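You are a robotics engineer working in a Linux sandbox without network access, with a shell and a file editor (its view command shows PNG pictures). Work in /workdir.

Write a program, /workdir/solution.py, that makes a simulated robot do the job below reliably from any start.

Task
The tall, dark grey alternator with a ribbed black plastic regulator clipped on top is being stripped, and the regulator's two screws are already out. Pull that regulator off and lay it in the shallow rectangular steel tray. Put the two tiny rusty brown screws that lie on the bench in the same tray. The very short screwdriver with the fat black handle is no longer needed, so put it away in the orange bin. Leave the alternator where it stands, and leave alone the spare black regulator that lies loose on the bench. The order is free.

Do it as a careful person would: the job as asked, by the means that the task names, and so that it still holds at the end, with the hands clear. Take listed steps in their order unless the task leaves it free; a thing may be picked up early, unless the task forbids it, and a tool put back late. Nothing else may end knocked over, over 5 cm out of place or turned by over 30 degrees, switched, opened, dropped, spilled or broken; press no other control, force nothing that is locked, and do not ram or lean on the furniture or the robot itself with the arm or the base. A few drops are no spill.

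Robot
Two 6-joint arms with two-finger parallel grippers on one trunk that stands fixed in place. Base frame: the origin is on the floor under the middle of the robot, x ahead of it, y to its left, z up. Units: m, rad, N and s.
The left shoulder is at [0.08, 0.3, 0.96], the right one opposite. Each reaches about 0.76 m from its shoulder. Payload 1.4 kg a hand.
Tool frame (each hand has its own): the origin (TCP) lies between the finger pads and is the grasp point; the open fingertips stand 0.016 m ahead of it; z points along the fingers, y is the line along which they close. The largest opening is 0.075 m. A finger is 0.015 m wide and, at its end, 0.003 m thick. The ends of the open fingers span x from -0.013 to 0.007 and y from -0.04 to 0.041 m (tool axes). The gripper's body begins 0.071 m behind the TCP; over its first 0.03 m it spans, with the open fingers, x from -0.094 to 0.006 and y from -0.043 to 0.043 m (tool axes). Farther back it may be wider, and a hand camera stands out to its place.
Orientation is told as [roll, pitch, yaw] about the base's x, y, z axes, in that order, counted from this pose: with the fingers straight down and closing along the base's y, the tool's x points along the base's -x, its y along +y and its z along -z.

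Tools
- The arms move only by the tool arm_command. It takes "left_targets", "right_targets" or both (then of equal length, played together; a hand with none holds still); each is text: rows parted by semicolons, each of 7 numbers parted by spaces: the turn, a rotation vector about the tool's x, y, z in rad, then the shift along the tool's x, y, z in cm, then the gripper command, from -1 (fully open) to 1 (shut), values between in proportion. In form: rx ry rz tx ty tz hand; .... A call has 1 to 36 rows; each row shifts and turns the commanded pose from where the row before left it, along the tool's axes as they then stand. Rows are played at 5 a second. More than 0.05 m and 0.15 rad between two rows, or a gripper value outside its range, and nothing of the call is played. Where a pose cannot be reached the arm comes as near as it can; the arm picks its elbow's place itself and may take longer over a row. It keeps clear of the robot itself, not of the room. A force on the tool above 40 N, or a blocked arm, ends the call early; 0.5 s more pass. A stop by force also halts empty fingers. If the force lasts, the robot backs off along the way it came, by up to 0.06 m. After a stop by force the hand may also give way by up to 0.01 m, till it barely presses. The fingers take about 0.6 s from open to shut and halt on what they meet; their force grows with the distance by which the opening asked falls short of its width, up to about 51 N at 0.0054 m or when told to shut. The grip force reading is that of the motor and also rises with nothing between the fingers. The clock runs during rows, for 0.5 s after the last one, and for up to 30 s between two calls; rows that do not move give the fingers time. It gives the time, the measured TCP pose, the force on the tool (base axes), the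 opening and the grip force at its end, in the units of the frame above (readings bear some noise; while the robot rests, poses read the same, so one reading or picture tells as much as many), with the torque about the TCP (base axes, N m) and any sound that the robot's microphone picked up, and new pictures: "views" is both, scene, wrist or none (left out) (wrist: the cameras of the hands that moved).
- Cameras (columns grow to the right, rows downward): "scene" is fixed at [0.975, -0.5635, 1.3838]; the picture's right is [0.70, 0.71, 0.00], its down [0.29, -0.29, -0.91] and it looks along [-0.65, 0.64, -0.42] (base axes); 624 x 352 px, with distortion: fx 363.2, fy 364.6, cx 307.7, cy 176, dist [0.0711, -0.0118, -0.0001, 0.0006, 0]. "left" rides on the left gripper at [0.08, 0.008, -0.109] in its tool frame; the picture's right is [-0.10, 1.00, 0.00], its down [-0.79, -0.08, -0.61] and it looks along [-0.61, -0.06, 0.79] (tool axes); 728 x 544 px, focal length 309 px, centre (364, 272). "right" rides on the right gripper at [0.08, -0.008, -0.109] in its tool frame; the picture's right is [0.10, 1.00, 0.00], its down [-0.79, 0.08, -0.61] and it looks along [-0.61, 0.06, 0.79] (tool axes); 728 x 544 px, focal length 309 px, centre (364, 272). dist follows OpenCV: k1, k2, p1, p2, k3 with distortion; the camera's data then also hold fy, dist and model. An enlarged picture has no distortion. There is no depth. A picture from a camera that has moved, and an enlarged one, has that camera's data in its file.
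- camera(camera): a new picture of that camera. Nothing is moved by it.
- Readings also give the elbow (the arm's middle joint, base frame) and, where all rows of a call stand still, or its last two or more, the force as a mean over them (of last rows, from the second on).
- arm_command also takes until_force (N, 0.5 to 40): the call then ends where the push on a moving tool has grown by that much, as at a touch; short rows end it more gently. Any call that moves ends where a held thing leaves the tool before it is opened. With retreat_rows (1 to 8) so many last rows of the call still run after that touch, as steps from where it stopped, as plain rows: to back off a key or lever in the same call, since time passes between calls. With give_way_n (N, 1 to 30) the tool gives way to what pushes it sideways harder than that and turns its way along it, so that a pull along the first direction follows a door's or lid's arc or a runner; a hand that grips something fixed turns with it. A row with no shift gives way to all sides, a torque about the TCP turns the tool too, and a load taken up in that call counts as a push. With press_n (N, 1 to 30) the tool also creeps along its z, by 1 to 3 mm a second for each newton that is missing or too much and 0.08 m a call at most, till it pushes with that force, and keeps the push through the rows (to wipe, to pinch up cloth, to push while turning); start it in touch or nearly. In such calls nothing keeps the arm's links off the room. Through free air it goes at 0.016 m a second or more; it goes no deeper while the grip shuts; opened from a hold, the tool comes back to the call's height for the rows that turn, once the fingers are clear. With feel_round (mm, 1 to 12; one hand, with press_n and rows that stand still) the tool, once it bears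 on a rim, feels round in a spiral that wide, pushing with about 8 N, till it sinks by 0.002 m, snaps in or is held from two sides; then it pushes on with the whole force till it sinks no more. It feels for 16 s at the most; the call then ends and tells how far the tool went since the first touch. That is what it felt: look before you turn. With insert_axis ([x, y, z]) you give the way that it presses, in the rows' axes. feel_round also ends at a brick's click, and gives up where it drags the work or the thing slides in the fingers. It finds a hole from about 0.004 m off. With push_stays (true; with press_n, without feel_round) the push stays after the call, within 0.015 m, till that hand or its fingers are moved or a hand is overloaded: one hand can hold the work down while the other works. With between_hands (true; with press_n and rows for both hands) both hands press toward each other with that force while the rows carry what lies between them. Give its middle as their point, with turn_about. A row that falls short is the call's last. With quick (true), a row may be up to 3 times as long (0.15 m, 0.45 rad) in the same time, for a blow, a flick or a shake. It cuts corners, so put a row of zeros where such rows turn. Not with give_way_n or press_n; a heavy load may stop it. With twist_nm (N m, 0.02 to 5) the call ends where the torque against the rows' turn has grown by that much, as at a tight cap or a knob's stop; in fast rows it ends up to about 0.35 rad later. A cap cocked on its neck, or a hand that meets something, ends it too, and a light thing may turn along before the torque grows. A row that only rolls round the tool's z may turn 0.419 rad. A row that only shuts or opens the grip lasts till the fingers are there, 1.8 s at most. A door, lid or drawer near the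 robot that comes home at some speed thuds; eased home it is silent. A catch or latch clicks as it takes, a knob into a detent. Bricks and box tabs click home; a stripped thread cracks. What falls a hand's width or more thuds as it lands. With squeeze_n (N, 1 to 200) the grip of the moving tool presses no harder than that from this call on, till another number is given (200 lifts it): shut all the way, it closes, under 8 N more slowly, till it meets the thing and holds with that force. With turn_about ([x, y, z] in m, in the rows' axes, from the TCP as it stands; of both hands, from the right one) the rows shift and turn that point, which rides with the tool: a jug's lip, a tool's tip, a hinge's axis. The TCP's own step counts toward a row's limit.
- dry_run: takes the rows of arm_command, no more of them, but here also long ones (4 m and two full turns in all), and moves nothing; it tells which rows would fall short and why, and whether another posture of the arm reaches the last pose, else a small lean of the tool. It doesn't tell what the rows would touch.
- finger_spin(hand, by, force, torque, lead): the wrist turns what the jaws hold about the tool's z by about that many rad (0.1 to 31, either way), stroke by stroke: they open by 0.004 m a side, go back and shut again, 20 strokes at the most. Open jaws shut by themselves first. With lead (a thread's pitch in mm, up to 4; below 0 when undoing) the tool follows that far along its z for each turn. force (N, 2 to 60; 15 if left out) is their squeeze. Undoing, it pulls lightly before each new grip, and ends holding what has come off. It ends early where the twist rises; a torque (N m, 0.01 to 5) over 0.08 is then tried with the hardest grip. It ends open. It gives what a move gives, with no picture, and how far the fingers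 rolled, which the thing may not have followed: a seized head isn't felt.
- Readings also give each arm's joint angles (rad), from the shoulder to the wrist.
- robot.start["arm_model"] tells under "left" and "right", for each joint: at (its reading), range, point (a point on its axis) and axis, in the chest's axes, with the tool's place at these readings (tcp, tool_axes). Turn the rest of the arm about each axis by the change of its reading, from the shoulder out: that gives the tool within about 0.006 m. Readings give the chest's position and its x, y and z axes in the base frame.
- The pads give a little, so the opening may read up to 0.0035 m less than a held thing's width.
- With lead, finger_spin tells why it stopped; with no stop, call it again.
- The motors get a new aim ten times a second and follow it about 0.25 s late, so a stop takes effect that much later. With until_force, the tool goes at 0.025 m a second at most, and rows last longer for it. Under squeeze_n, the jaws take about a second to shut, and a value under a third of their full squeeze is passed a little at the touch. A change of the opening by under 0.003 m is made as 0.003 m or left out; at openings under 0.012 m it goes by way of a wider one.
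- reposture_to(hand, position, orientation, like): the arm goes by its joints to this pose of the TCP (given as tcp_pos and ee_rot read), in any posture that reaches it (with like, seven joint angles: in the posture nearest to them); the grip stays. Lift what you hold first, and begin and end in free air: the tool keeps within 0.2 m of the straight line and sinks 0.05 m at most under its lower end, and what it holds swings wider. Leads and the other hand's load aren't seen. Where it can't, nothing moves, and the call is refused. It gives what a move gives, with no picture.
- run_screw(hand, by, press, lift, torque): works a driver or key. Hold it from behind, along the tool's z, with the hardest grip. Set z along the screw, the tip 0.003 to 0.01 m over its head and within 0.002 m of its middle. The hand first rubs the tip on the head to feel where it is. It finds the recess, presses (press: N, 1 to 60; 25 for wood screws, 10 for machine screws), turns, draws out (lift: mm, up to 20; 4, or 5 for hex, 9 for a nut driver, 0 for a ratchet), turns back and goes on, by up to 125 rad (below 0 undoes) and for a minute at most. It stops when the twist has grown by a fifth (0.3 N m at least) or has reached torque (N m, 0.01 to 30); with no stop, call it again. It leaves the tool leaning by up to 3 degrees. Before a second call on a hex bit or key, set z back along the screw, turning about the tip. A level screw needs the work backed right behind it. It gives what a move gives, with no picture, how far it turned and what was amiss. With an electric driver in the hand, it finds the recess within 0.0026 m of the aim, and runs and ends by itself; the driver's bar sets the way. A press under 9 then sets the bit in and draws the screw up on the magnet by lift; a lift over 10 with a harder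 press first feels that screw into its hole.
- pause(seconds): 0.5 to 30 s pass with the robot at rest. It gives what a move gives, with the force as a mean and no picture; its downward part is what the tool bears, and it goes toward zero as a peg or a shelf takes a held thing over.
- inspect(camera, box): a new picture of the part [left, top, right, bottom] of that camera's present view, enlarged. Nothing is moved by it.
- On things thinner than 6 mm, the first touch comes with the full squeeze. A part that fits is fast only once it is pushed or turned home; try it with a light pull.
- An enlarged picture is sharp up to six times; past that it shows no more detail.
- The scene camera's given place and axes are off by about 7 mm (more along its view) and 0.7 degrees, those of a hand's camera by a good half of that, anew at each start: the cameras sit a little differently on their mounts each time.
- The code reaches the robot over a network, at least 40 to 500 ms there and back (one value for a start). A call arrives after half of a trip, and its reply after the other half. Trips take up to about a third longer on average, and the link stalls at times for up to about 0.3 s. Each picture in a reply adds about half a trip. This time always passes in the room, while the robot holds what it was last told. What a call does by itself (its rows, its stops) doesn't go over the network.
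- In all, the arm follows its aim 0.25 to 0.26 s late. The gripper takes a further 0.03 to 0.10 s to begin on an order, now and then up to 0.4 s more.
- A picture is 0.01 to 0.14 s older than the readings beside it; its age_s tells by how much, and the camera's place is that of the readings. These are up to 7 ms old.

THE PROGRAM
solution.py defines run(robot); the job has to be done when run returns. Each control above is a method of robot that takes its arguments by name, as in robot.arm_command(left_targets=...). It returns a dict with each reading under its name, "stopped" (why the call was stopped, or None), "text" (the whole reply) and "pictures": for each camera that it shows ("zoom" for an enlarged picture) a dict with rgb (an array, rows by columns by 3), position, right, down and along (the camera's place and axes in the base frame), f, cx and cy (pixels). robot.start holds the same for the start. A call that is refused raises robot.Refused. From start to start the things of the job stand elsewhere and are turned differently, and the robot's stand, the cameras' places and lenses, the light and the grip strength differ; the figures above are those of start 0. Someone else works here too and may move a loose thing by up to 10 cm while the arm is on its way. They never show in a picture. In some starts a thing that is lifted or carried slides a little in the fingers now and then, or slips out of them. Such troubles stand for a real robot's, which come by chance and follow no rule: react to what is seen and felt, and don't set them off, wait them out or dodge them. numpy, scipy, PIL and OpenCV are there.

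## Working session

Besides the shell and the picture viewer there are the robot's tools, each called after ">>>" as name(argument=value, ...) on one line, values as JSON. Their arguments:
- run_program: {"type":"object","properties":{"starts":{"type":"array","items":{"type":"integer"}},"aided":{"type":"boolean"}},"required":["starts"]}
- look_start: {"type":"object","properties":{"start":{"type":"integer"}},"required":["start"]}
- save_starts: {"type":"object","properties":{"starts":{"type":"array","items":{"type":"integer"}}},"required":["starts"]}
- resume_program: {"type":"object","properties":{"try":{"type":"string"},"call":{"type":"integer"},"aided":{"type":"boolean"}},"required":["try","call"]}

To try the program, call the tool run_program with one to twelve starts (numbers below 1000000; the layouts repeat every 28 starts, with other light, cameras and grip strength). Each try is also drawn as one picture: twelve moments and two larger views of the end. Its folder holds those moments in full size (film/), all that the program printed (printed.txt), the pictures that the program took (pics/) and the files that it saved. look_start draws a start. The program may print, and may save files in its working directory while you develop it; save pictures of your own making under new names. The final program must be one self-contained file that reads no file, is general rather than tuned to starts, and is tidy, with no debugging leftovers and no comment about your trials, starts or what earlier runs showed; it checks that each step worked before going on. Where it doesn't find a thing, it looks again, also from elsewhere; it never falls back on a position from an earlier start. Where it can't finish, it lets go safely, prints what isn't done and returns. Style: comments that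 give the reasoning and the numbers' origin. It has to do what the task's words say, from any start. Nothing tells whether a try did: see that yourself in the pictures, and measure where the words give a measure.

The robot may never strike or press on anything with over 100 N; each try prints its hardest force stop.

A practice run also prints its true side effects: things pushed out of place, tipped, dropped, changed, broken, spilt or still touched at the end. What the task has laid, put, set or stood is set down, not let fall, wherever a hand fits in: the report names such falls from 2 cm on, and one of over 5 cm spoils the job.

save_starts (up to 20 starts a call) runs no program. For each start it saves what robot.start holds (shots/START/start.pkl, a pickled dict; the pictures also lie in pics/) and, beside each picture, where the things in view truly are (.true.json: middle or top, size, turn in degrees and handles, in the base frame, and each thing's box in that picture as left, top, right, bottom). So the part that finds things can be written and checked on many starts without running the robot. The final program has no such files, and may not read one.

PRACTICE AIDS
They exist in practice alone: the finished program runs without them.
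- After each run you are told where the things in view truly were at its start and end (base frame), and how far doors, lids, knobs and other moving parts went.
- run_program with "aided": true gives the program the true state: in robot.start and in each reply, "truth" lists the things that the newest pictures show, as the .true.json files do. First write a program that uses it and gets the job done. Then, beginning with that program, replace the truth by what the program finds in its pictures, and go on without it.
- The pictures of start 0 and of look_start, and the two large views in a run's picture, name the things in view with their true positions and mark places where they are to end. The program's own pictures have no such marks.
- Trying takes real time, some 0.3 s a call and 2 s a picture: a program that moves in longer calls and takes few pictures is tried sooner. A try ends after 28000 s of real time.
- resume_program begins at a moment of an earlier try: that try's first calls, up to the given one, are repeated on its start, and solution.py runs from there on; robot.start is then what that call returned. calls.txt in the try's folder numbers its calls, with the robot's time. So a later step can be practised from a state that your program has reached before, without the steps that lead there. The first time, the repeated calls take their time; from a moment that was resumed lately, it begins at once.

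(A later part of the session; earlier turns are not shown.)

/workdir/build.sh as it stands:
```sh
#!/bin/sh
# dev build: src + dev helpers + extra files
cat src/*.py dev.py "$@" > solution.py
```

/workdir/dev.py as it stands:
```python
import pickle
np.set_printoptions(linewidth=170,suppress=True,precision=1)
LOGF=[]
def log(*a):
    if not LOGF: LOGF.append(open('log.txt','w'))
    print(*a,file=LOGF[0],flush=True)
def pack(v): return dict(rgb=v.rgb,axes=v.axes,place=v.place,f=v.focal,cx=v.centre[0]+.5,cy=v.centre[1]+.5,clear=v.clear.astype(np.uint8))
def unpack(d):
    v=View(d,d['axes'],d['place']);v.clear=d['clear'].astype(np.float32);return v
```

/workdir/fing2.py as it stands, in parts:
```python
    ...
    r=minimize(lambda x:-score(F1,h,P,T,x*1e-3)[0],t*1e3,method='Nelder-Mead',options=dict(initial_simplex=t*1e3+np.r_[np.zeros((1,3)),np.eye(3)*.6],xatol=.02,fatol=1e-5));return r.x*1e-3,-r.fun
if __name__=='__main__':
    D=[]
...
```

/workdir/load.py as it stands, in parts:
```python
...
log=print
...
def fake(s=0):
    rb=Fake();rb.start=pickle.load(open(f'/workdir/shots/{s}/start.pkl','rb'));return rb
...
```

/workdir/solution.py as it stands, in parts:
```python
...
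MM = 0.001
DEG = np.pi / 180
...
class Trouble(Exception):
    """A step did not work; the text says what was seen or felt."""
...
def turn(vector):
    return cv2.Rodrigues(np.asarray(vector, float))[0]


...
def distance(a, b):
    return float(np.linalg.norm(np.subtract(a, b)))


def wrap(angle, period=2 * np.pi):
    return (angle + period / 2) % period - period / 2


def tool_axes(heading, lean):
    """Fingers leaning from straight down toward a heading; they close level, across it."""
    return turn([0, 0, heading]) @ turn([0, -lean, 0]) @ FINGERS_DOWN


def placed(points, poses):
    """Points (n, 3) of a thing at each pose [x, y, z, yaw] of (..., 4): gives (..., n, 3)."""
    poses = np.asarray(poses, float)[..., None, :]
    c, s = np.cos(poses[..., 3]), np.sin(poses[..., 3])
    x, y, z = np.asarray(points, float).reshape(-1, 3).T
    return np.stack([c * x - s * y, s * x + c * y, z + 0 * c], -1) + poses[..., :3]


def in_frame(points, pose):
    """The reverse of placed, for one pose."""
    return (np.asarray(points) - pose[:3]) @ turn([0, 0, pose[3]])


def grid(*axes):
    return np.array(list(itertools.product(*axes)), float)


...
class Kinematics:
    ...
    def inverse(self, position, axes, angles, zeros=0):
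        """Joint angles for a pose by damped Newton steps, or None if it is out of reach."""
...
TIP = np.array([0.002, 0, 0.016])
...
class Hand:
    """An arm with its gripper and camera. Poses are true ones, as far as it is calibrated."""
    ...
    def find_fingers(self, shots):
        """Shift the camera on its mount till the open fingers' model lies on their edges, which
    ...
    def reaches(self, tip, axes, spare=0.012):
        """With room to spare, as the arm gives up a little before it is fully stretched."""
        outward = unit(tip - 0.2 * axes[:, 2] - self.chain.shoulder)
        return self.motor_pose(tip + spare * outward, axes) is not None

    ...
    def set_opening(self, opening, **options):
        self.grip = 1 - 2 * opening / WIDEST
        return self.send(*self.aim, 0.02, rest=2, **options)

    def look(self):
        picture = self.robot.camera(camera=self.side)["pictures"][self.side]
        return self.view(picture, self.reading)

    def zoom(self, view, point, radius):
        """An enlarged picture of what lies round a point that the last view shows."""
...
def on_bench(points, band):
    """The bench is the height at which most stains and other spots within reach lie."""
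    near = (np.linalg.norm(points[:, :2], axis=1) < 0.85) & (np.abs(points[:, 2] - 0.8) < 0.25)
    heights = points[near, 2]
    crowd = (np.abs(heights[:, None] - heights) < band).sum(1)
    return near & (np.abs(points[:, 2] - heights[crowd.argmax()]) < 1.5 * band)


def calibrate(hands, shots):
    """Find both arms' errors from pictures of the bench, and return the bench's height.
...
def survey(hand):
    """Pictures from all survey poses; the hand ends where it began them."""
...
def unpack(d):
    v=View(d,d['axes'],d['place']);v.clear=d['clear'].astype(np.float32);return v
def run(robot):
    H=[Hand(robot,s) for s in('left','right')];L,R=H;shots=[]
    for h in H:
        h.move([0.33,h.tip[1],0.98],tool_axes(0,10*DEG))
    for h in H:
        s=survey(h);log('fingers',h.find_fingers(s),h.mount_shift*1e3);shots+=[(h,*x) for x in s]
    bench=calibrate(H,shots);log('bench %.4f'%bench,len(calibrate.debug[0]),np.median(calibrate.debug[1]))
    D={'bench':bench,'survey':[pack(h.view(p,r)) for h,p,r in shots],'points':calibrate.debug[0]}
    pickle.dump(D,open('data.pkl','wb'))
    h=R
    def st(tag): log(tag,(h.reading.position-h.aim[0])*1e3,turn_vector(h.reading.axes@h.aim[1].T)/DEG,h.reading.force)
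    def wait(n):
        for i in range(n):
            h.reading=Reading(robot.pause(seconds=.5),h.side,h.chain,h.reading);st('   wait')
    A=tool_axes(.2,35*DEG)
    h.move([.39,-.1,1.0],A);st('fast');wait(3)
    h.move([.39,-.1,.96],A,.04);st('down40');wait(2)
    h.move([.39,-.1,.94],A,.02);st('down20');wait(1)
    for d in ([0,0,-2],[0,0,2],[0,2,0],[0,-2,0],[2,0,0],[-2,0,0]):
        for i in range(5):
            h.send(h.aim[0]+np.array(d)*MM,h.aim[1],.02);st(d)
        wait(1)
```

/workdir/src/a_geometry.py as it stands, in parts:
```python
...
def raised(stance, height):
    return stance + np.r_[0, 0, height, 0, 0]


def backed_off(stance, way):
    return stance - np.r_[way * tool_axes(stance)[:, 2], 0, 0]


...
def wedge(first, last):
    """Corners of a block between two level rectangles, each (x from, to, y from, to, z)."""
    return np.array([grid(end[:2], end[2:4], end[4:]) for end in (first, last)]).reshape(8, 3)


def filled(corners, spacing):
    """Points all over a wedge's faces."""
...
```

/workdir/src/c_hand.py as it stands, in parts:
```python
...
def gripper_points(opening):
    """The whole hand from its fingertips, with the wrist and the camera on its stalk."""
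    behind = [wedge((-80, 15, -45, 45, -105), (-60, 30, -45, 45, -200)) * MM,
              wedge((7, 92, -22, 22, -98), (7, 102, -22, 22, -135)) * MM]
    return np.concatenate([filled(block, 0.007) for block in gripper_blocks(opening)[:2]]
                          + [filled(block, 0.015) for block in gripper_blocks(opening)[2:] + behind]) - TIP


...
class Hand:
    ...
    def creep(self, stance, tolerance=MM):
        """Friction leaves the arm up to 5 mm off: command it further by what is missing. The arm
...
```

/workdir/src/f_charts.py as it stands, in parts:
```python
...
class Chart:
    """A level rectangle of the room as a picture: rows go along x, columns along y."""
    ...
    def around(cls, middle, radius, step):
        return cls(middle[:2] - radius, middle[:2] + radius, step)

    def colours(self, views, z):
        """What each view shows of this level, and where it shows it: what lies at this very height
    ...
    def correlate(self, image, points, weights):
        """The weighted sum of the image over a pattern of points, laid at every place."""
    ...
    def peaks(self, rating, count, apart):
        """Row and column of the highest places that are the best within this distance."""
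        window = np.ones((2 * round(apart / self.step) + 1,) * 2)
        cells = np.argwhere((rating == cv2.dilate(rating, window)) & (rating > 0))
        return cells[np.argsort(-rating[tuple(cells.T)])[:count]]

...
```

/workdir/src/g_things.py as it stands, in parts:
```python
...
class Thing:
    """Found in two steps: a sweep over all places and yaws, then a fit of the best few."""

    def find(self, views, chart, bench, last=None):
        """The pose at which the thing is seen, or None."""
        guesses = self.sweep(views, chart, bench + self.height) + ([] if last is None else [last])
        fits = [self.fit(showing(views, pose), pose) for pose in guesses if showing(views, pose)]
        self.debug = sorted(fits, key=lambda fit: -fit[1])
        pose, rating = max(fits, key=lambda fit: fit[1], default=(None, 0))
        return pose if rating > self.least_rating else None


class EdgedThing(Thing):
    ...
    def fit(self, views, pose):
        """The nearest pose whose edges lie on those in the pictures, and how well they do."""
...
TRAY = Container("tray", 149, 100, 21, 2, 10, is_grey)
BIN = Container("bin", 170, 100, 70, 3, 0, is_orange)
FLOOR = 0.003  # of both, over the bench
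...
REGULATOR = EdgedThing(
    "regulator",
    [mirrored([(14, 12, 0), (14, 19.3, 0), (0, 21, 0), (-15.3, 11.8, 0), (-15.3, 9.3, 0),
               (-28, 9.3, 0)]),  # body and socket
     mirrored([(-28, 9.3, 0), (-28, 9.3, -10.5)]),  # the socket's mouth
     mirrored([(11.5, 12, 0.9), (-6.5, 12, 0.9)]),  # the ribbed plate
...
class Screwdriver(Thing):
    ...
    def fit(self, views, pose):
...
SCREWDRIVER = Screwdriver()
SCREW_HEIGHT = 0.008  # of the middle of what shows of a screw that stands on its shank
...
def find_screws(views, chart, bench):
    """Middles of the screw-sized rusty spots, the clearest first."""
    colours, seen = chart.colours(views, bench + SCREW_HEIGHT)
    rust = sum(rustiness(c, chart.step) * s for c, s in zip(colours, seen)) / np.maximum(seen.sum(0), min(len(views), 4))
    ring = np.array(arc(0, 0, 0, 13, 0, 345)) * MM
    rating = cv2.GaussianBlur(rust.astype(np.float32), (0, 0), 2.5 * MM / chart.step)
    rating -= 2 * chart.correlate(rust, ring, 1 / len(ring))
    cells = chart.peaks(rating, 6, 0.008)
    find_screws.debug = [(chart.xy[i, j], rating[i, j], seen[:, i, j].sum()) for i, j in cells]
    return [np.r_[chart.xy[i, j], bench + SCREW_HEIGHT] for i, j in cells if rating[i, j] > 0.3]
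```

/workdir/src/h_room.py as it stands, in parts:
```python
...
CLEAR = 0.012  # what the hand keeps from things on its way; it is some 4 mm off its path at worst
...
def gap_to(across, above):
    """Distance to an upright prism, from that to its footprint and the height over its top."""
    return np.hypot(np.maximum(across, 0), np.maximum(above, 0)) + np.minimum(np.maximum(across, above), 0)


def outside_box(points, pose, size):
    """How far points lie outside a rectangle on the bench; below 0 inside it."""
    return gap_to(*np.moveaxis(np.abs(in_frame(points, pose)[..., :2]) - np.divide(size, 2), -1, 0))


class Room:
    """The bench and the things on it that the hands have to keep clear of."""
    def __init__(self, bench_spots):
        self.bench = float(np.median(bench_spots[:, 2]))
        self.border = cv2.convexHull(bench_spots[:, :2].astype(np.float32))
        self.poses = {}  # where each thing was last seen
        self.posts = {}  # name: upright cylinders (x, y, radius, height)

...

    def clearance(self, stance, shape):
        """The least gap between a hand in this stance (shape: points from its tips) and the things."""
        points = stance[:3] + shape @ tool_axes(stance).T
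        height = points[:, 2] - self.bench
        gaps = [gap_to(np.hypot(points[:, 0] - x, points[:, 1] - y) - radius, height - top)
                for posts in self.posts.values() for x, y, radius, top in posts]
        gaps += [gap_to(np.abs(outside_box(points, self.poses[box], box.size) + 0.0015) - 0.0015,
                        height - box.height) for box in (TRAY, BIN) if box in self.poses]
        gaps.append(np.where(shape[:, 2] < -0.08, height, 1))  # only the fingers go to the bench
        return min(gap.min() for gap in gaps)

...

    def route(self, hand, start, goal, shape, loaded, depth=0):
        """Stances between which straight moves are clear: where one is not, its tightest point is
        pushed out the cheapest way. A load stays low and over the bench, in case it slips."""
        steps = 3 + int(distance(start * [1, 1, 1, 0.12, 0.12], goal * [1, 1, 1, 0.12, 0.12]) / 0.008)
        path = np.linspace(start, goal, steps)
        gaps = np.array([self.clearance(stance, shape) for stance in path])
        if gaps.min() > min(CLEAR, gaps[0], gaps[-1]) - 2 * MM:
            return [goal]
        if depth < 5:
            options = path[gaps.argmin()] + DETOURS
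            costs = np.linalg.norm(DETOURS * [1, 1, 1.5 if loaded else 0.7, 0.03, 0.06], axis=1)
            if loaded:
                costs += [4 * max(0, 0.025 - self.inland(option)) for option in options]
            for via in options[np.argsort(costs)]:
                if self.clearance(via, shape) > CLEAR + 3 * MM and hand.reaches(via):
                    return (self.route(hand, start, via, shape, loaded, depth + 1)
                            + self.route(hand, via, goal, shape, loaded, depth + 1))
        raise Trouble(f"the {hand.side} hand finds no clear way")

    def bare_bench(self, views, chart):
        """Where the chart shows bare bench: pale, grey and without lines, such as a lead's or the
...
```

```bash
cd /workdir && python3 - <<'E'
s=open('src/h_room.py').read()
a=s.index("    def clearance(");b=s.index("    def route(")
s=s[:a]+'''    def note(self, thing, pose):
        self.poses[thing] = pose
        self.posts[thing] = [(*placed([(x, y, 0)], pose)[0, :2], *size) for x, y, *size in thing.posts]

    def clearance(self, stance, shape):
        """The least gap between a hand in this stance (shape: points from its tips) and the things."""
        points = stance[:3] + shape @ tool_axes(stance).T
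        height = points[:, 2] - self.bench
        gaps = [gap_to(np.hypot(points[:, 0] - x, points[:, 1] - y) - radius,
                       np.maximum(height - top, bottom - height))
                for posts in self.posts.values() for x, y, radius, bottom, top in posts]
        gaps += [gap_to(np.abs(outside_box(points, self.poses[box], box.size) + 0.0015) - 0.0015,
                        height - box.height) for box in (TRAY, BIN) if box in self.poses]
        gaps.append(np.where(shape[:, 2] < -0.08, height, 1))  # only the fingers go to the bench
        return min(gap.min() for gap in gaps)

    def best_stance(self, hands, options, shape, way_in):
        """Of (cost, stance) options, one in the hands' reach with room all along the way in. A cost
        counts like so much less room."""
        best, top = None, -np.inf
        for cost, stance in sorted(options, key=lambda option: option[0]):
            if CLEAR - cost <= top:
                break
            path = np.linspace(stance, way_in(stance), 5)
            room = CLEAR if shape is None else min(CLEAR, *(self.clearance(s, shape) for s in path))
            if room > max(MM, top + cost) and all(h.reaches(s) for h in hands for s in path[[-1, 0]]):
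                best, top = stance, room - cost
                debug = room
        if best is None:
            raise Trouble(f"the {hands[0].side} hand finds no room within its reach")
        log('  stance', hands[0].side, np.r_[best[:3] * 1e3, best[3:] / DEG], 'room %.1f' % (debug * 1e3))
        return best

'''+s[b:]
s=s.replace("# name: upright cylinders (x, y, radius, height)","# the upright cylinders that each takes up: x, y, radius, bottom, top")
open('src/h_room.py','w').write(s)

s=open('src/g_things.py').read()
s=s.replace('''    """Found in two steps: a sweep over all places and yaws, then a fit of the best few."""
''','''    """Found in two steps: a sweep over all places and yaws, then a fit of the best few."""
    posts = ()  # upright cylinders that it takes up: x, y, radius, bottom and top over the bench
''')
s=s.replace('''        self.debug = sorted(fits, key=lambda fit: -fit[1])
''','''        self.debug = sorted(fits, key=lambda fit: -fit[1])
        log('  find', self.name, len(views), ' | '.join('%.2f %s %.1f' % (r, p[:3] * 1e3, p[3] / DEG) for p, r in self.debug[:3]))
''')
s=s.replace("    cells = chart.peaks(rating, 6, 0.008)\n","    cells = chart.peaks(rating, 6, 0.008)\n    log('  screws', len(views), ' | '.join('%.2f %s' % (rating[i, j], chart.xy[i, j] * 1e3) for i, j in cells[:4]))\n")
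s=s.replace('''    colours, seen = chart.colours(views, bench + SCREW_HEIGHT)
''','''    colours, seen = chart.colours(views, bench + SCREW_HEIGHT)
    for colour, shown in zip(colours, seen):  # the black fingers are no background
        colour[~shown] = np.median(colour[shown], 0) if shown.any() else 0
''')
s=s.replace("[np.r_[chart.xy[i, j], bench + SCREW_HEIGHT] for i, j in cells if rating[i, j] > 0.3]","[np.r_[chart.xy[i, j], bench + SCREW_HEIGHT, 0] for i, j in cells if rating[i, j] > 0.35]")
open('src/g_things.py','w').write(s)
E
cat > src/i_job.py <<'E'


# ---------------------------------------------------------------- the job

WHOLE_BENCH = (0.25, -0.6), (0.8, 0.6)
# The alternator about the regulator's origin: foot, body with rectifier, cap, and the lug.
ALTERNATOR = np.array([(44.5, 0, 55, 0, 30), (44.5, 0, 76, 30, 148), (44.5, 0, 30, 30, 156),
                       (-39, -38.5, 13, 42, 62), (-24, -31, 15, 42, 62)]) * MM
REGULATOR.posts = ALTERNATOR


class Dropped(Trouble):
    pass


def bearing(hand, point):
    return np.arctan2(*(point[:2] - hand.chain.shoulder[:2])[::-1])


def moved_along(stance, before, now):
    """The stance that is to a thing's new pose what this one was to its old pose."""
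    return np.r_[placed(in_frame(stance[:3], before), now)[0], stance[3] + now[3] - before[3], stance[4]]


class Job:
    def __init__(self, robot):
        self.hands = [Hand(robot, side) for side in ("left", "right")]
        for hand in self.hands:
            hand.load = None

    def prepare(self):
        for hand in self.hands:
            hand.move(np.r_[0.33, hand.stance[1], hand.chain.points[1, 2] + 0.02, 0, 10 * DEG])
        shots = []
        for hand in self.hands:
            own = survey(hand)
            hand.find_fingers(own)
            hand.home = hand.stance
            shots += [(hand, *shot) for shot in own]
        self.room = Room(calibrate(self.hands, shots))
        log('bench %.4f' % self.room.bench)
        self.views = [hand.view(picture, reading) for hand, picture, reading in shots]
        for thing in (TRAY, BIN, REGULATOR, SCREWDRIVER):
            pose = thing.find(self.views, Chart(*WHOLE_BENCH, 2 * MM), self.room.bench)
            if pose is None:
                raise Trouble(f"the {thing.name} was not found")
            if thing in (TRAY, BIN):
                pose[3] = wrap(pose[3], np.pi)
            self.room.note(thing, pose)

    def nearer_hand(self, point):
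        return min(self.hands, key=lambda hand: distance(hand.chain.shoulder, point[:3]))

    def shape(self, hand, opening=0):
        points = gripper_points(max(opening, hand.reading.opening))
        return points if hand.load is None else np.r_[points, hand.load]

    def step(self, hand, stance, speed=0.12, **options):
        reply = hand.move(stance, speed, **options)
        log('   step', hand.side, np.r_[stance[:3] * 1e3, stance[3:] / DEG], (hand.stance - stance)[:3] * 1e3, '%.1f' % (hand.reading.opening * 1e3), hand.reading.force)
        self.check_hold(hand)
        return reply

    def check_hold(self, hand):
        if hand.load is not None and hand.reading.opening < 0.002:
            hand.load = None
            raise Dropped("it slipped out of the fingers")

    def travel(self, hand, goal):
        loaded = hand.load is not None
        for stance in self.room.route(hand, hand.stance, goal, self.shape(hand), loaded):
            self.step(hand, stance, 0.08 if loaded else 0.12)

    def sight(self, hand, thing):
        last = self.room.poses[thing]
        views = [hand.look()]
        if thing is REGULATOR:
            views = [hand.zoom(views[0], last[:3], 0.05)]
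        pose = thing.find(views, Chart.around(last, 0.2, 2 * MM), self.room.bench, last)
        if pose is None:
            raise Trouble(f"the {thing.name} is not to be seen")
        pose[3] = last[3] + wrap(pose[3] - last[3], np.pi if thing in (TRAY, BIN) else 2 * np.pi)
        self.room.note(thing, pose)
        return pose

    def approach(self, hand, thing, plan, way_in):
        for _ in range(5):
            before = self.room.poses[thing]
            stance = plan(before)
            self.travel(hand, way_in(stance))
            now = self.sight(hand, thing)
            if distance(before[:3], now[:3]) < 0.008 and abs(now[3] - before[3]) < 6 * DEG:
                return moved_along(stance, before, now)
        raise Trouble(f"the {thing.name} does not keep still")

    def go_in(self, hand, stance, way_in):
        start = way_in(stance)
        near = stance + (start - stance) * 0.008 / distance(start[:3], stance[:3])
        if distance(hand.stance[:2], start[:2]) > 0.004:
            self.step(hand, start, 0.04)
        self.step(hand, near, 0.04, until_force=18)
        miss = hand.creep(stance)
        self.check_hold(hand)
        return miss

    def grip(self, hand, points, widths, squeeze):
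        hand.set_opening(0, squeeze_n=squeeze)
        hand.set_opening(0)
        log('  grip %.1f' % (hand.reading.opening * 1e3), hand.reading.force)
        if not widths[0] < hand.reading.opening < widths[1]:
            raise Trouble(f"the fingers closed to {hand.reading.opening / MM:.1f} mm")
        stance = hand.stance
        hand.load, hand.grip_lean = (points - stance[:3]) @ tool_axes(stance), stance[4]

    def resting(self, hand, x, y, floor, heading, lean):
        """The stance in which the load rests on this floor."""
        stance = np.r_[x, y, 0, heading, lean]
        stance[2] = floor - (hand.load @ tool_axes(stance).T)[:, 2].min()
        return stance

    def let_go(self, hand, stance, way_in, spare):
        self.go_in(hand, stance, way_in)
        hand.set_opening(hand.reading.opening + spare)
        hand.load = None
        self.step(hand, way_in(stance), 0.05)

    def put_in(self, hand, box, spots, spare):
        """spots: cost, x, y, heading in the box's frame."""
        def way_in(stance):
            return raised(stance, box.height + CLEAR + 2 * MM)

        def plan(pose):
            options = [(cost + 0.012 * abs(lean - hand.grip_lean),
                        self.resting(hand, *placed([(x, y, 0)], pose)[0, :2], self.room.bench + FLOOR,
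                                     pose[3] + heading, lean))
                       for cost, x, y, heading in spots
                       for lean in hand.grip_lean - np.arange(-10, 31, 5) * DEG]
            return self.room.best_stance([hand], options, self.shape(hand, hand.reading.opening + spare), way_in)

        stance = self.approach(hand, box, plan, way_in)
        self.let_go(hand, stance, way_in, spare)
        return stance

    # ------------------------------------------------------------ screws

    def close_look_at_screw(self, hand, spot):
        view = hand.look()
        found = find_screws([hand.zoom(view, spot[:3], 0.03)], Chart.around(spot, 0.035, 0.4 * MM), self.room.bench)
        return min(found, key=lambda s: distance(s, spot), default=None)

    def screw(self, spot, number, others):
        hand = self.nearer_hand(self.room.poses[TRAY])
        self.room.posts["screws"] = [(*s[:2], 0.006, 0, 0.013) for s in others]
        hand.set_opening(0.024)

        def way_in(stance):
            return backed_off(stance, 0.03)

        def stance_for(spot, heading, lean):
            return backed_off(np.r_[spot[:2], self.room.bench + 0.009, heading, lean], -0.007 / np.cos(lean))

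        radial = bearing(hand, spot)
        options = [(0.004 * abs(turned) + 0.006 * lean, stance_for(spot, radial + turned, lean))
                   for turned, lean in grid(np.arange(-70, 71, 10), np.arange(15, 46, 5)) * DEG]
        stance = self.room.best_stance([hand], options, self.shape(hand), way_in)
        self.travel(hand, way_in(stance))
        spot = self.close_look_at_screw(hand, spot)
        stance = stance_for(spot, *stance[3:])
        self.go_in(hand, stance, way_in)
        spot2 = self.close_look_at_screw(hand, spot)
        log('  final', None if spot2 is None else (stance_for(spot2, *stance[3:]) - hand.stance)[:3] @ turn([0, 0, stance[3]]) * 1e3)
        self.grip(hand, spot[:3] + grid((-0.005, 0.005), (-0.005, 0.005), (-0.008, 0.004)), (0.002, 0.014), 20)
        hand.zoom(hand.look(), spot[:3], 0.02)
        self.step(hand, raised(stance, 0.012), 0.04)
        side = 1 if number else -1
        spots = [(0.1 * abs(x + 0.045) + 0.1 * abs(y - side * 0.022) + 0.004 * abs(heading - 0.2), x, y, heading)
                 for x, y, heading in grid((-0.05, -0.045, -0.04), side * np.array([0.018, 0.022, 0.026]), np.arange(-20, 41, 10) * DEG)]
        stance = self.put_in(hand, TRAY, spots, 0.012)
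        return self.close_look_at_screw(hand, stance[:4] * [1, 1, 1, 0])

    def screws(self):
        spots = find_screws(self.views, Chart(*WHOLE_BENCH, MM), self.room.bench)[:2]
        spots.sort(key=lambda s: s[1])
        for i in range(2):
            new = self.screw(spots[i], i, [spots[1 - i]])
            if new is not None:
                spots[i] = new
        self.room.posts["screws"] = [(*s[:2], 0.006, 0, 0.016) for s in spots]

    # ------------------------------------------------------------ screwdriver

    def pick_screwdriver(self, hand):
        hand.set_opening(0.044)

        def way_in(stance):
            return backed_off(stance, 0.04)

        def plan(pose):
            options = [(0.01 * abs(lean - 30 * DEG) + 0.2 * abs(x),
                        backed_off(np.r_[placed([(x, 0, 0)], pose)[0], wrap(pose[3] + flip), lean], -0.008 / np.cos(lean)))
                       for x, flip, lean in grid((-0.012, -0.006, 0), (0, np.pi), np.arange(20, 49, 4) * DEG)]
            return self.room.best_stance([hand], options, self.shape(hand), way_in)

        stance = self.approach(hand, SCREWDRIVER, plan, way_in)
        self.go_in(hand, stance, way_in)
        body = np.r_[filled(wedge((-31, 30, -13, 13, -16), (-31, 30, -13, 13, 16)), 8), [(x, 0, 0) for x in range(34, 60, 4)]] * MM
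        self.grip(hand, placed(body, self.room.poses[SCREWDRIVER]), (0.021, 0.036), 30)
        hand.held_at = hand.stance, self.room.poses[SCREWDRIVER]
        hand.look()
        self.step(hand, way_in(stance), 0.05)

    def pass_screwdriver(self, giver, taker):
        chart = Chart((0.3, -0.2), (0.62, 0.2), 2 * MM)
        bare = self.room.bare_bench(self.views, chart)
        footprint = grid(np.arange(-18, 32, 3), np.arange(-24, 25, 3), (0,)) * MM
        options = []
        for heading in np.arange(-50, 51, 10) * DEG:
            covered = 1 - chart.correlate(bare, placed(footprint, [0, 0, 0, heading]), 1 / len(footprint))
            for i, j in np.argwhere(covered[::2, ::2] < 0.08) * 2:
                x, y = chart.xy[i, j]
                inland = self.room.inland((x, y))
                if inland > 0.022 and all(outside_box(np.r_[x, y, 0], self.room.poses[b], b.size) > 0 for b in (TRAY, BIN)):
                    options += [(0.05 * covered[i, j] + 0.002 * abs(heading) + 0.2 * max(0, 0.04 - inland) + 0.01 * abs(lean - giver.grip_lean),
                                 self.resting(giver, x, y, self.room.bench, heading, lean))
                                for lean in np.array([32, 38, 44]) * DEG]
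        log('  options', len(options))

        def way_in(stance):
            return backed_off(stance, 0.035)

        stance = self.room.best_stance([giver, taker], options, self.shape(giver, 0.044), way_in)
        self.travel(giver, way_in(stance))
        self.let_go(giver, stance, way_in, 0.014)
        held, pose = giver.held_at
        self.room.note(SCREWDRIVER, np.r_[moved_along(np.r_[pose, 0], held[:4] * [1, 1, 0, 1], stance[:4] * [1, 1, 0, 1])][:4])
        self.sight(giver, SCREWDRIVER)
        self.step(giver, raised(way_in(stance), 0.02))
        self.travel(giver, giver.home)

    def screwdriver(self):
        giver, taker = self.nearer_hand(self.room.poses[SCREWDRIVER]), self.nearer_hand(self.room.poses[BIN])
        if giver is not taker:
            self.travel(taker, taker.home)
            self.pick_screwdriver(giver)
            self.pass_screwdriver(giver, taker)
        self.pick_screwdriver(taker)
        spots = [(0.02 * abs(x + 0.02), x, 0, 0) for x in np.arange(-0.04, 0.021, 0.005)]
        self.put_in(taker, BIN, spots, 0.008)
        taker.look()

    # ------------------------------------------------------------ regulator

    def regulator(self):
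        hand = self.nearer_hand(self.room.poses[TRAY])
        hand.set_opening(0.058)

        def way_in(stance):
            return raised(stance, 0.035)

        def plan(pose):
            options = [(0.01 * lean, np.r_[placed([(0.008, 0, -0.010)], pose)[0], wrap(pose[3], np.pi), lean])
                       for lean in np.arange(36, 72, 2) * DEG]
            return self.room.best_stance([hand], options, None, way_in)

        stance = self.approach(hand, REGULATOR, plan, way_in)
        self.go_in(hand, stance, way_in)
        pose = self.room.poses[REGULATOR]
        hand.zoom(hand.look(), pose[:3], 0.04)
        body = np.r_[filled(wedge((-28, 58, -14, 14, -16), (-28, 58, -14, 14, 0)), 8), grid((19, 29), (-31, 31), (-16, -12))] * MM
        self.grip(hand, placed(body, pose), (0.034, 0.046), 200)
        for rise in np.arange(4, 36, 4) * MM:
            self.step(hand, raised(stance, rise), 0.02)
        hand.zoom(hand.look(), pose[:3] + [0, 0, 0.02], 0.05)
        self.step(hand, way_in(stance), 0.03)
        spots = [(0.1 * abs(x - 0.005) + 0.1 * abs(y) + 0.01 * abs(heading), x, y, heading)
                 for x, y, heading in grid(np.arange(-0.01, 0.016, 0.005), (-0.006, 0, 0.006), np.arange(-10, 21, 10) * DEG)]
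        self.put_in(hand, TRAY, spots, 0.012)
        hand.look()


def run(robot):
    job = Job(robot)
    job.prepare()
    for task in (job.screws, job.screwdriver, job.regulator):
        log('==', task.__name__)
        try:
            task()
        except Trouble as trouble:
            print(task.__name__, trouble)
            log('TROUBLE', trouble)
            break
    else:
        for hand in job.hands:
            job.travel(hand, hand.home)
E
./build.sh && python3 -c "import ast;ast.parse(open('solution.py').read())"
cat > dry.py <<'E'
# offline check of planning with a kinematic stand-in for the robot
exec(open('load.py').read())
def setup(f,s):
    D=pickle.load(open(f,'rb'));rb=fake(s);job=Job(rb);P=D['points']
    job.room=Room(P[on_bench(P,MM)]);job.views=[unpack(v) for v in D['survey']]
    for t in (TRAY,BIN,REGULATOR,SCREWDRIVER):
        p=t.find(job.views,Chart(*WHOLE_BENCH,2*MM),job.room.bench)
        if t in(TRAY,BIN): p[3]=wrap(p[3],np.pi)
        job.room.note(t,p)
    for h,m in zip(job.hands,(-1,1)):
        h.home=np.r_[.35,-.3*m,1.07,0,22*DEG];h.move(h.home)
    return job
def move(self,stance,speed=0,**o):
    ax=tool_axes(stance);a=self.chain.inverse(stance[:3]-ax@TIP,ax,self.reading.angles)
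    if a is None: raise Trouble('no reach')
    self.reading.angles=a;self._st=np.array(stance);return {'stopped':None}
Hand.move=move;Hand.stance=property(lambda s:s._st);Hand.creep=lambda s,st:move(s,st)
def so(s,o,**k): s.reading.opening=o if o else W[0]
Hand.set_opening=so;Hand.look=lambda s:None;Hand.zoom=lambda *a:None
Job.sight=lambda s,h,t:s.room.poses[t];Job.close_look_at_screw=lambda s,h,sp:sp
W=[0]
if __name__=='__main__':
  s=int(sys.argv[1]);job=setup(f'runs/009_start{s}/data.pkl',s)
  for w,t in((.009,job.screws),(.026,job.screwdriver),(.04,job.regulator)):
    W[0]=w;t0=time.time();print('==',t.__name__);t();print(time.time()-t0)
E
python3 dry.py 6 2>&1 | cut -c1-110
```

```text
  find tray 14 0.37 [ 608.5 -126.2  896.2] 0.8 | 0.19 [ 545.5 -127.   896.2] 0.2 | 0.09 [519.3 302.5 896.2] 91
  find bin 14 0.24 [ 589.8 -250.   945.2] 0.2 | 0.11 [ 514.8 -253.7  945.2] 0.2 | 0.10 [ 631.3 -251.5  945.2] 
  find regulator 14 0.17 [ 585.5   32.  1016.2] 10.0 | 0.08 [ 332.   284.  1015.5] 268.0 | 0.07 [ 344.3  458.3
  find screwdriver 14 0.80 [627.8 238.  891.2] 0.0 | 0.22 [664.  165.8 891.2] 116.7 | 0.04 [ 427.8 -483.5  891
== screws
  screws 14 0.87 [505. -83.] | 0.57 [ 508. -113.] | 0.28 [331. 206.] | 0.24 [411. 463.]
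  stance right [ 509.8 -112.6  877.2   12.7   15. ] room 5.2
   step right [ 502.3 -114.3  906.2   12.7   15. ] [0. 0. 0.] 24.0 [ 0.  -0.1 -0.4]
   step right [ 507.8 -113.   884.9   12.7   15. ] [0. 0. 0.] 24.0 [ 0.  -0.1 -0.4]
  final [0. 0. 0.]
  grip 9.0 [ 0.  -0.1 -0.4]
   step right [ 509.8 -112.6  889.2   12.7   15. ] [0. 0. 0.] 9.0 [ 0.  -0.1 -0.4]
  stance right [ 568.7 -144.8  881.6   -9.2   25. ] room 10.4
   step right [ 532.5 -125.   919.7    4.2   18.8] [0. 0. 0.] 9.0 [ 0.  -0.1 -0.4]
   step right [ 568.7 -144.8  916.6   -9.2   25. ] [0. 0. 0.] 9.0 [ 0.  -0.1 -0.4]
   step right [ 568.7 -144.8  889.6   -9.2   25. ] [0. 0. 0.] 9.0 [ 0.  -0.1 -0.4]
   step right [ 568.7 -144.8  916.6   -9.2   25. ] [0. 0. 0.] 21.0 [ 0.  -0.1 -0.4]
  stance right [507.5 -82.7 877.2   6.   20. ] room 12.0
   step right [497.3 -83.8 905.4   6.   20. ] [0. 0. 0.] 24.0 [ 0.  -0.1 -0.4]
   step right [504.8 -83.  884.7   6.   20. ] [0. 0. 0.] 24.0 [ 0.  -0.1 -0.4]
  final [0. 0. 0.]
  grip 9.0 [ 0.  -0.1 -0.4]
   step right [507.5 -82.7 889.2   6.   20. ] [0. 0. 0.] 9.0 [ 0.  -0.1 -0.4]
  stance right [ 563.3 -108.8  880.9   10.8   25. ] room 9.4
   step right [519.8 -93.2 909.9   7.9  22. ] [0. 0. 0.] 9.0 [ 0.  -0.1 -0.4]
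   step right [ 563.3 -108.8  915.9   10.8   25. ] [0. 0. 0.] 9.0 [ 0.  -0.1 -0.4]
   step right [ 563.3 -108.8  888.9   10.8   25. ] [0. 0. 0.] 9.0 [ 0.  -0.1 -0.4]
   step right [ 563.3 -108.8  915.9   10.8   25. ] [0. 0. 0.] 21.0 [ 0.  -0.1 -0.4]
5.936376571655273
== screwdriver
   step right [ 350. -300. 1070.    0.   22.] [0. 0. 0.] 21.0 [ 0.  -0.1 -0.4]
  stance left [632.7 238.  883.2   0.   32. ] room 12.0
   step left [611.6 238.  917.1   0.   32. ] [0. 0. 0.] 44.0 [-0.4  0.3 -0.1]
   step left [628.5 238.  890.    0.   32. ] [0. 0. 0.] 44.0 [-0.4  0.3 -0.1]
  grip 26.0 [-0.4  0.3 -0.1]
   step left [611.6 238.  917.1   0.   32. ] [0. 0. 0.] 26.0 [-0.4  0.3 -0.1]
  options 8892
  stance left [516.  -48.  886.9   0.   38. ] room 12.0
   step left [544.4 149.3 924.9 -71.7  38.1] [0. 0. 0.] 26.0 [-0.4  0.3 -0.1]
   step left [542.5 130.8 926.5 -86.7  39.4] [0. 0. 0.] 26.0 [-0.4  0.3 -0.1]
   step left [518.4  93.5 929.8 -76.4  42. ] [0. 0. 0.] 26.0 [-0.4  0.3 -0.1]
   step left [506.7  30.7 935.2 -45.   46.4] [0. 0. 0.] 26.0 [-0.4  0.3 -0.1]
   step left [503.5  -1.  929.8 -71.6  54.2] [0. 0. 0.] 26.0 [-0.4  0.3 -0.1]
   step left [500.9 -26.4 925.5 -38.8  42.4] [0. 0. 0.] 26.0 [-0.4  0.3 -0.1]
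   step left [494.5 -48.  914.5   0.   38. ] [0. 0. 0.] 26.0 [-0.4  0.3 -0.1]
   step left [511.1 -48.  893.2   0.   38. ] [0. 0. 0.] 26.0 [-0.4  0.3 -0.1]
   step left [494.5 -48.  914.5   0.   38. ] [0. 0. 0.] 40.0 [-0.4  0.3 -0.1]
   step left [494.5 -48.  934.5   0.   38. ] [0. 0. 0.] 40.0 [-0.4  0.3 -0.1]
   step left [ 350.  300. 1070.    0.   22.] [0. 0. 0.] 40.0 [-0.4  0.3 -0.1]
  stance right [516.8 -48.  883.2   0.   36. ] room 12.0
   step right [493.3 -48.  915.6   0.   36. ] [0. 0. 0.] 44.0 [ 0.  -0.1 -0.4]
   step right [512.1 -48.  889.7   0.   36. ] [0. 0. 0.] 44.0 [ 0.  -0.1 -0.4]
  grip 26.0 [ 0.  -0.1 -0.4]
   step right [493.3 -48.  915.6   0.   36. ] [0. 0. 0.] 26.0 [ 0.  -0.1 -0.4]
  stance right [ 569.8 -250.1  890.3    0.2   26. ] room 4.1
   step right [ 546.8 -169.5  956.7    0.2   29. ] [0. 0. 0.] 26.0 [ 0.  -0.1 -0.4]
   step right [ 552.5 -189.6  971.1   15.2   28.2] [0. 0. 0.] 26.0 [ 0.  -0.1 -0.4]
   step right [ 569.8 -250.1  974.3    0.2   26. ] [0. 0. 0.] 26.0 [ 0.  -0.1 -0.4]
   step right [ 569.8 -250.1  898.3    0.2   26. ] [0. 0. 0.] 26.0 [ 0.  -0.1 -0.4]
   step right [ 569.8 -250.1  974.3    0.2   26. ] [0. 0. 0.] 34.0 [ 0.  -0.1 -0.4]
22.82155966758728
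== regulator
  stance right [ 593.4   33.4 1006.2   10.    60. ] room 12.0
   step right [ 587.3  -39.3 1044.1    7.5   51.3] [0. 0. 0.] 58.0 [ 0.  -0.1 -0.4]
   step right [ 593.4   33.4 1041.2   10.    60. ] [0. 0. 0.] 58.0 [ 0.  -0.1 -0.4]
   step right [ 593.4   33.4 1014.2   10.    60. ] [0. 0. 0.] 58.0 [ 0.  -0.1 -0.4]
  grip 40.0 [ 0.  -0.1 -0.4]
   step right [ 593.4   33.4 1010.2   10.    60. ] [0. 0. 0.] 40.0 [ 0.  -0.1 -0.4]
   step right [ 593.4   33.4 1014.2   10.    60. ] [0. 0. 0.] 40.0 [ 0.  -0.1 -0.4]
   step right [ 593.4   33.4 1018.2   10.    60. ] [0. 0. 0.] 40.0 [ 0.  -0.1 -0.4]
   step right [ 593.4   33.4 1022.2   10.    60. ] [0. 0. 0.] 40.0 [ 0.  -0.1 -0.4]
   step right [ 593.4   33.4 1026.2   10.    60. ] [0. 0. 0.] 40.0 [ 0.  -0.1 -0.4]
   step right [ 593.4   33.4 1030.2   10.    60. ] [0. 0. 0.] 40.0 [ 0.  -0.1 -0.4]
   step right [ 593.4   33.4 1034.2   10.    60. ] [0. 0. 0.] 40.0 [ 0.  -0.1 -0.4]
   step right [ 593.4   33.4 1038.2   10.    60. ] [0. 0. 0.] 40.0 [ 0.  -0.1 -0.4]
   step right [ 593.4   33.4 1041.2   10.    60. ] [0. 0. 0.] 40.0 [ 0.  -0.1 -0.4]
  stance right [ 613.5 -126.2  901.     0.8   40. ] room 12.0
Traceback (most recent call last):
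  File "/workdir/dry.py", line 25, in <module>
    W[0]=w;t0=time.time();print('==',t.__name__);t();print(time.time()-t0)
                                                 ~^^
  File "/workdir/src/i_job.py", line 277, in regulator
    self.put_in(hand, TRAY, spots, 0.012)
    ~~~~~~~~~~~^^^^^^^^^^^^^^^^^^^^^^^^^^
  File "/workdir/src/i_job.py", line 140, in put_in
    stance = self.approach(hand, box, plan, way_in)
  File "/workdir/src/i_job.py", line 90, in approach
    self.travel(hand, way_in(stance))
    ~~~~~~~~~~~^^^^^^^^^^^^^^^^^^^^^^
  File "/workdir/src/i_job.py", line 71, in travel
    for stance in self.room.route(hand, hand.stance, goal, self.shape(hand), loaded):
                  ~~~~~~~~~~~~~~~^^^^^^^^^^^^^^^^^^^^^^^^^^^^^^^^^^^^^^^^^^^^^^^^^^^
  File "/workdir/src/h_room.py", line 82, in route
    return (self.route(hand, start, via, shape, loaded, depth + 1)
            ~~~~~~~~~~^^^^^^^^^^^^^^^^^^^^^^^^^^^^^^^^^^^^^^^^^^^^
  File "/workdir/src/h_room.py", line 82, in route
    return (self.route(hand, start, via, shape, loaded, depth + 1)
            ~~~~~~~~~~^^^^^^^^^^^^^^^^^^^^^^^^^^^^^^^^^^^^^^^^^^^^
  File "/workdir/src/h_room.py", line 82, in route
    return (self.route(hand, start, via, shape, loaded, depth + 1)
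            ~~~~~~~~~~^^^^^^^^^^^^^^^^^^^^^^^^^^^^^^^^^^^^^^^^^^^^
  File "/workdir/src/h_room.py", line 83, in route
    + self.route(hand, via, goal, shape, loaded, depth + 1))
      ~~~~~~~~~~^^^^^^^^^^^^^^^^^^^^^^^^^^^^^^^^^^^^^^^^^^^
  File "/workdir/src/h_room.py", line 84, in route
    raise Trouble(f"the {hand.side} hand finds no clear way")
Trouble: the right hand finds no clear way
```

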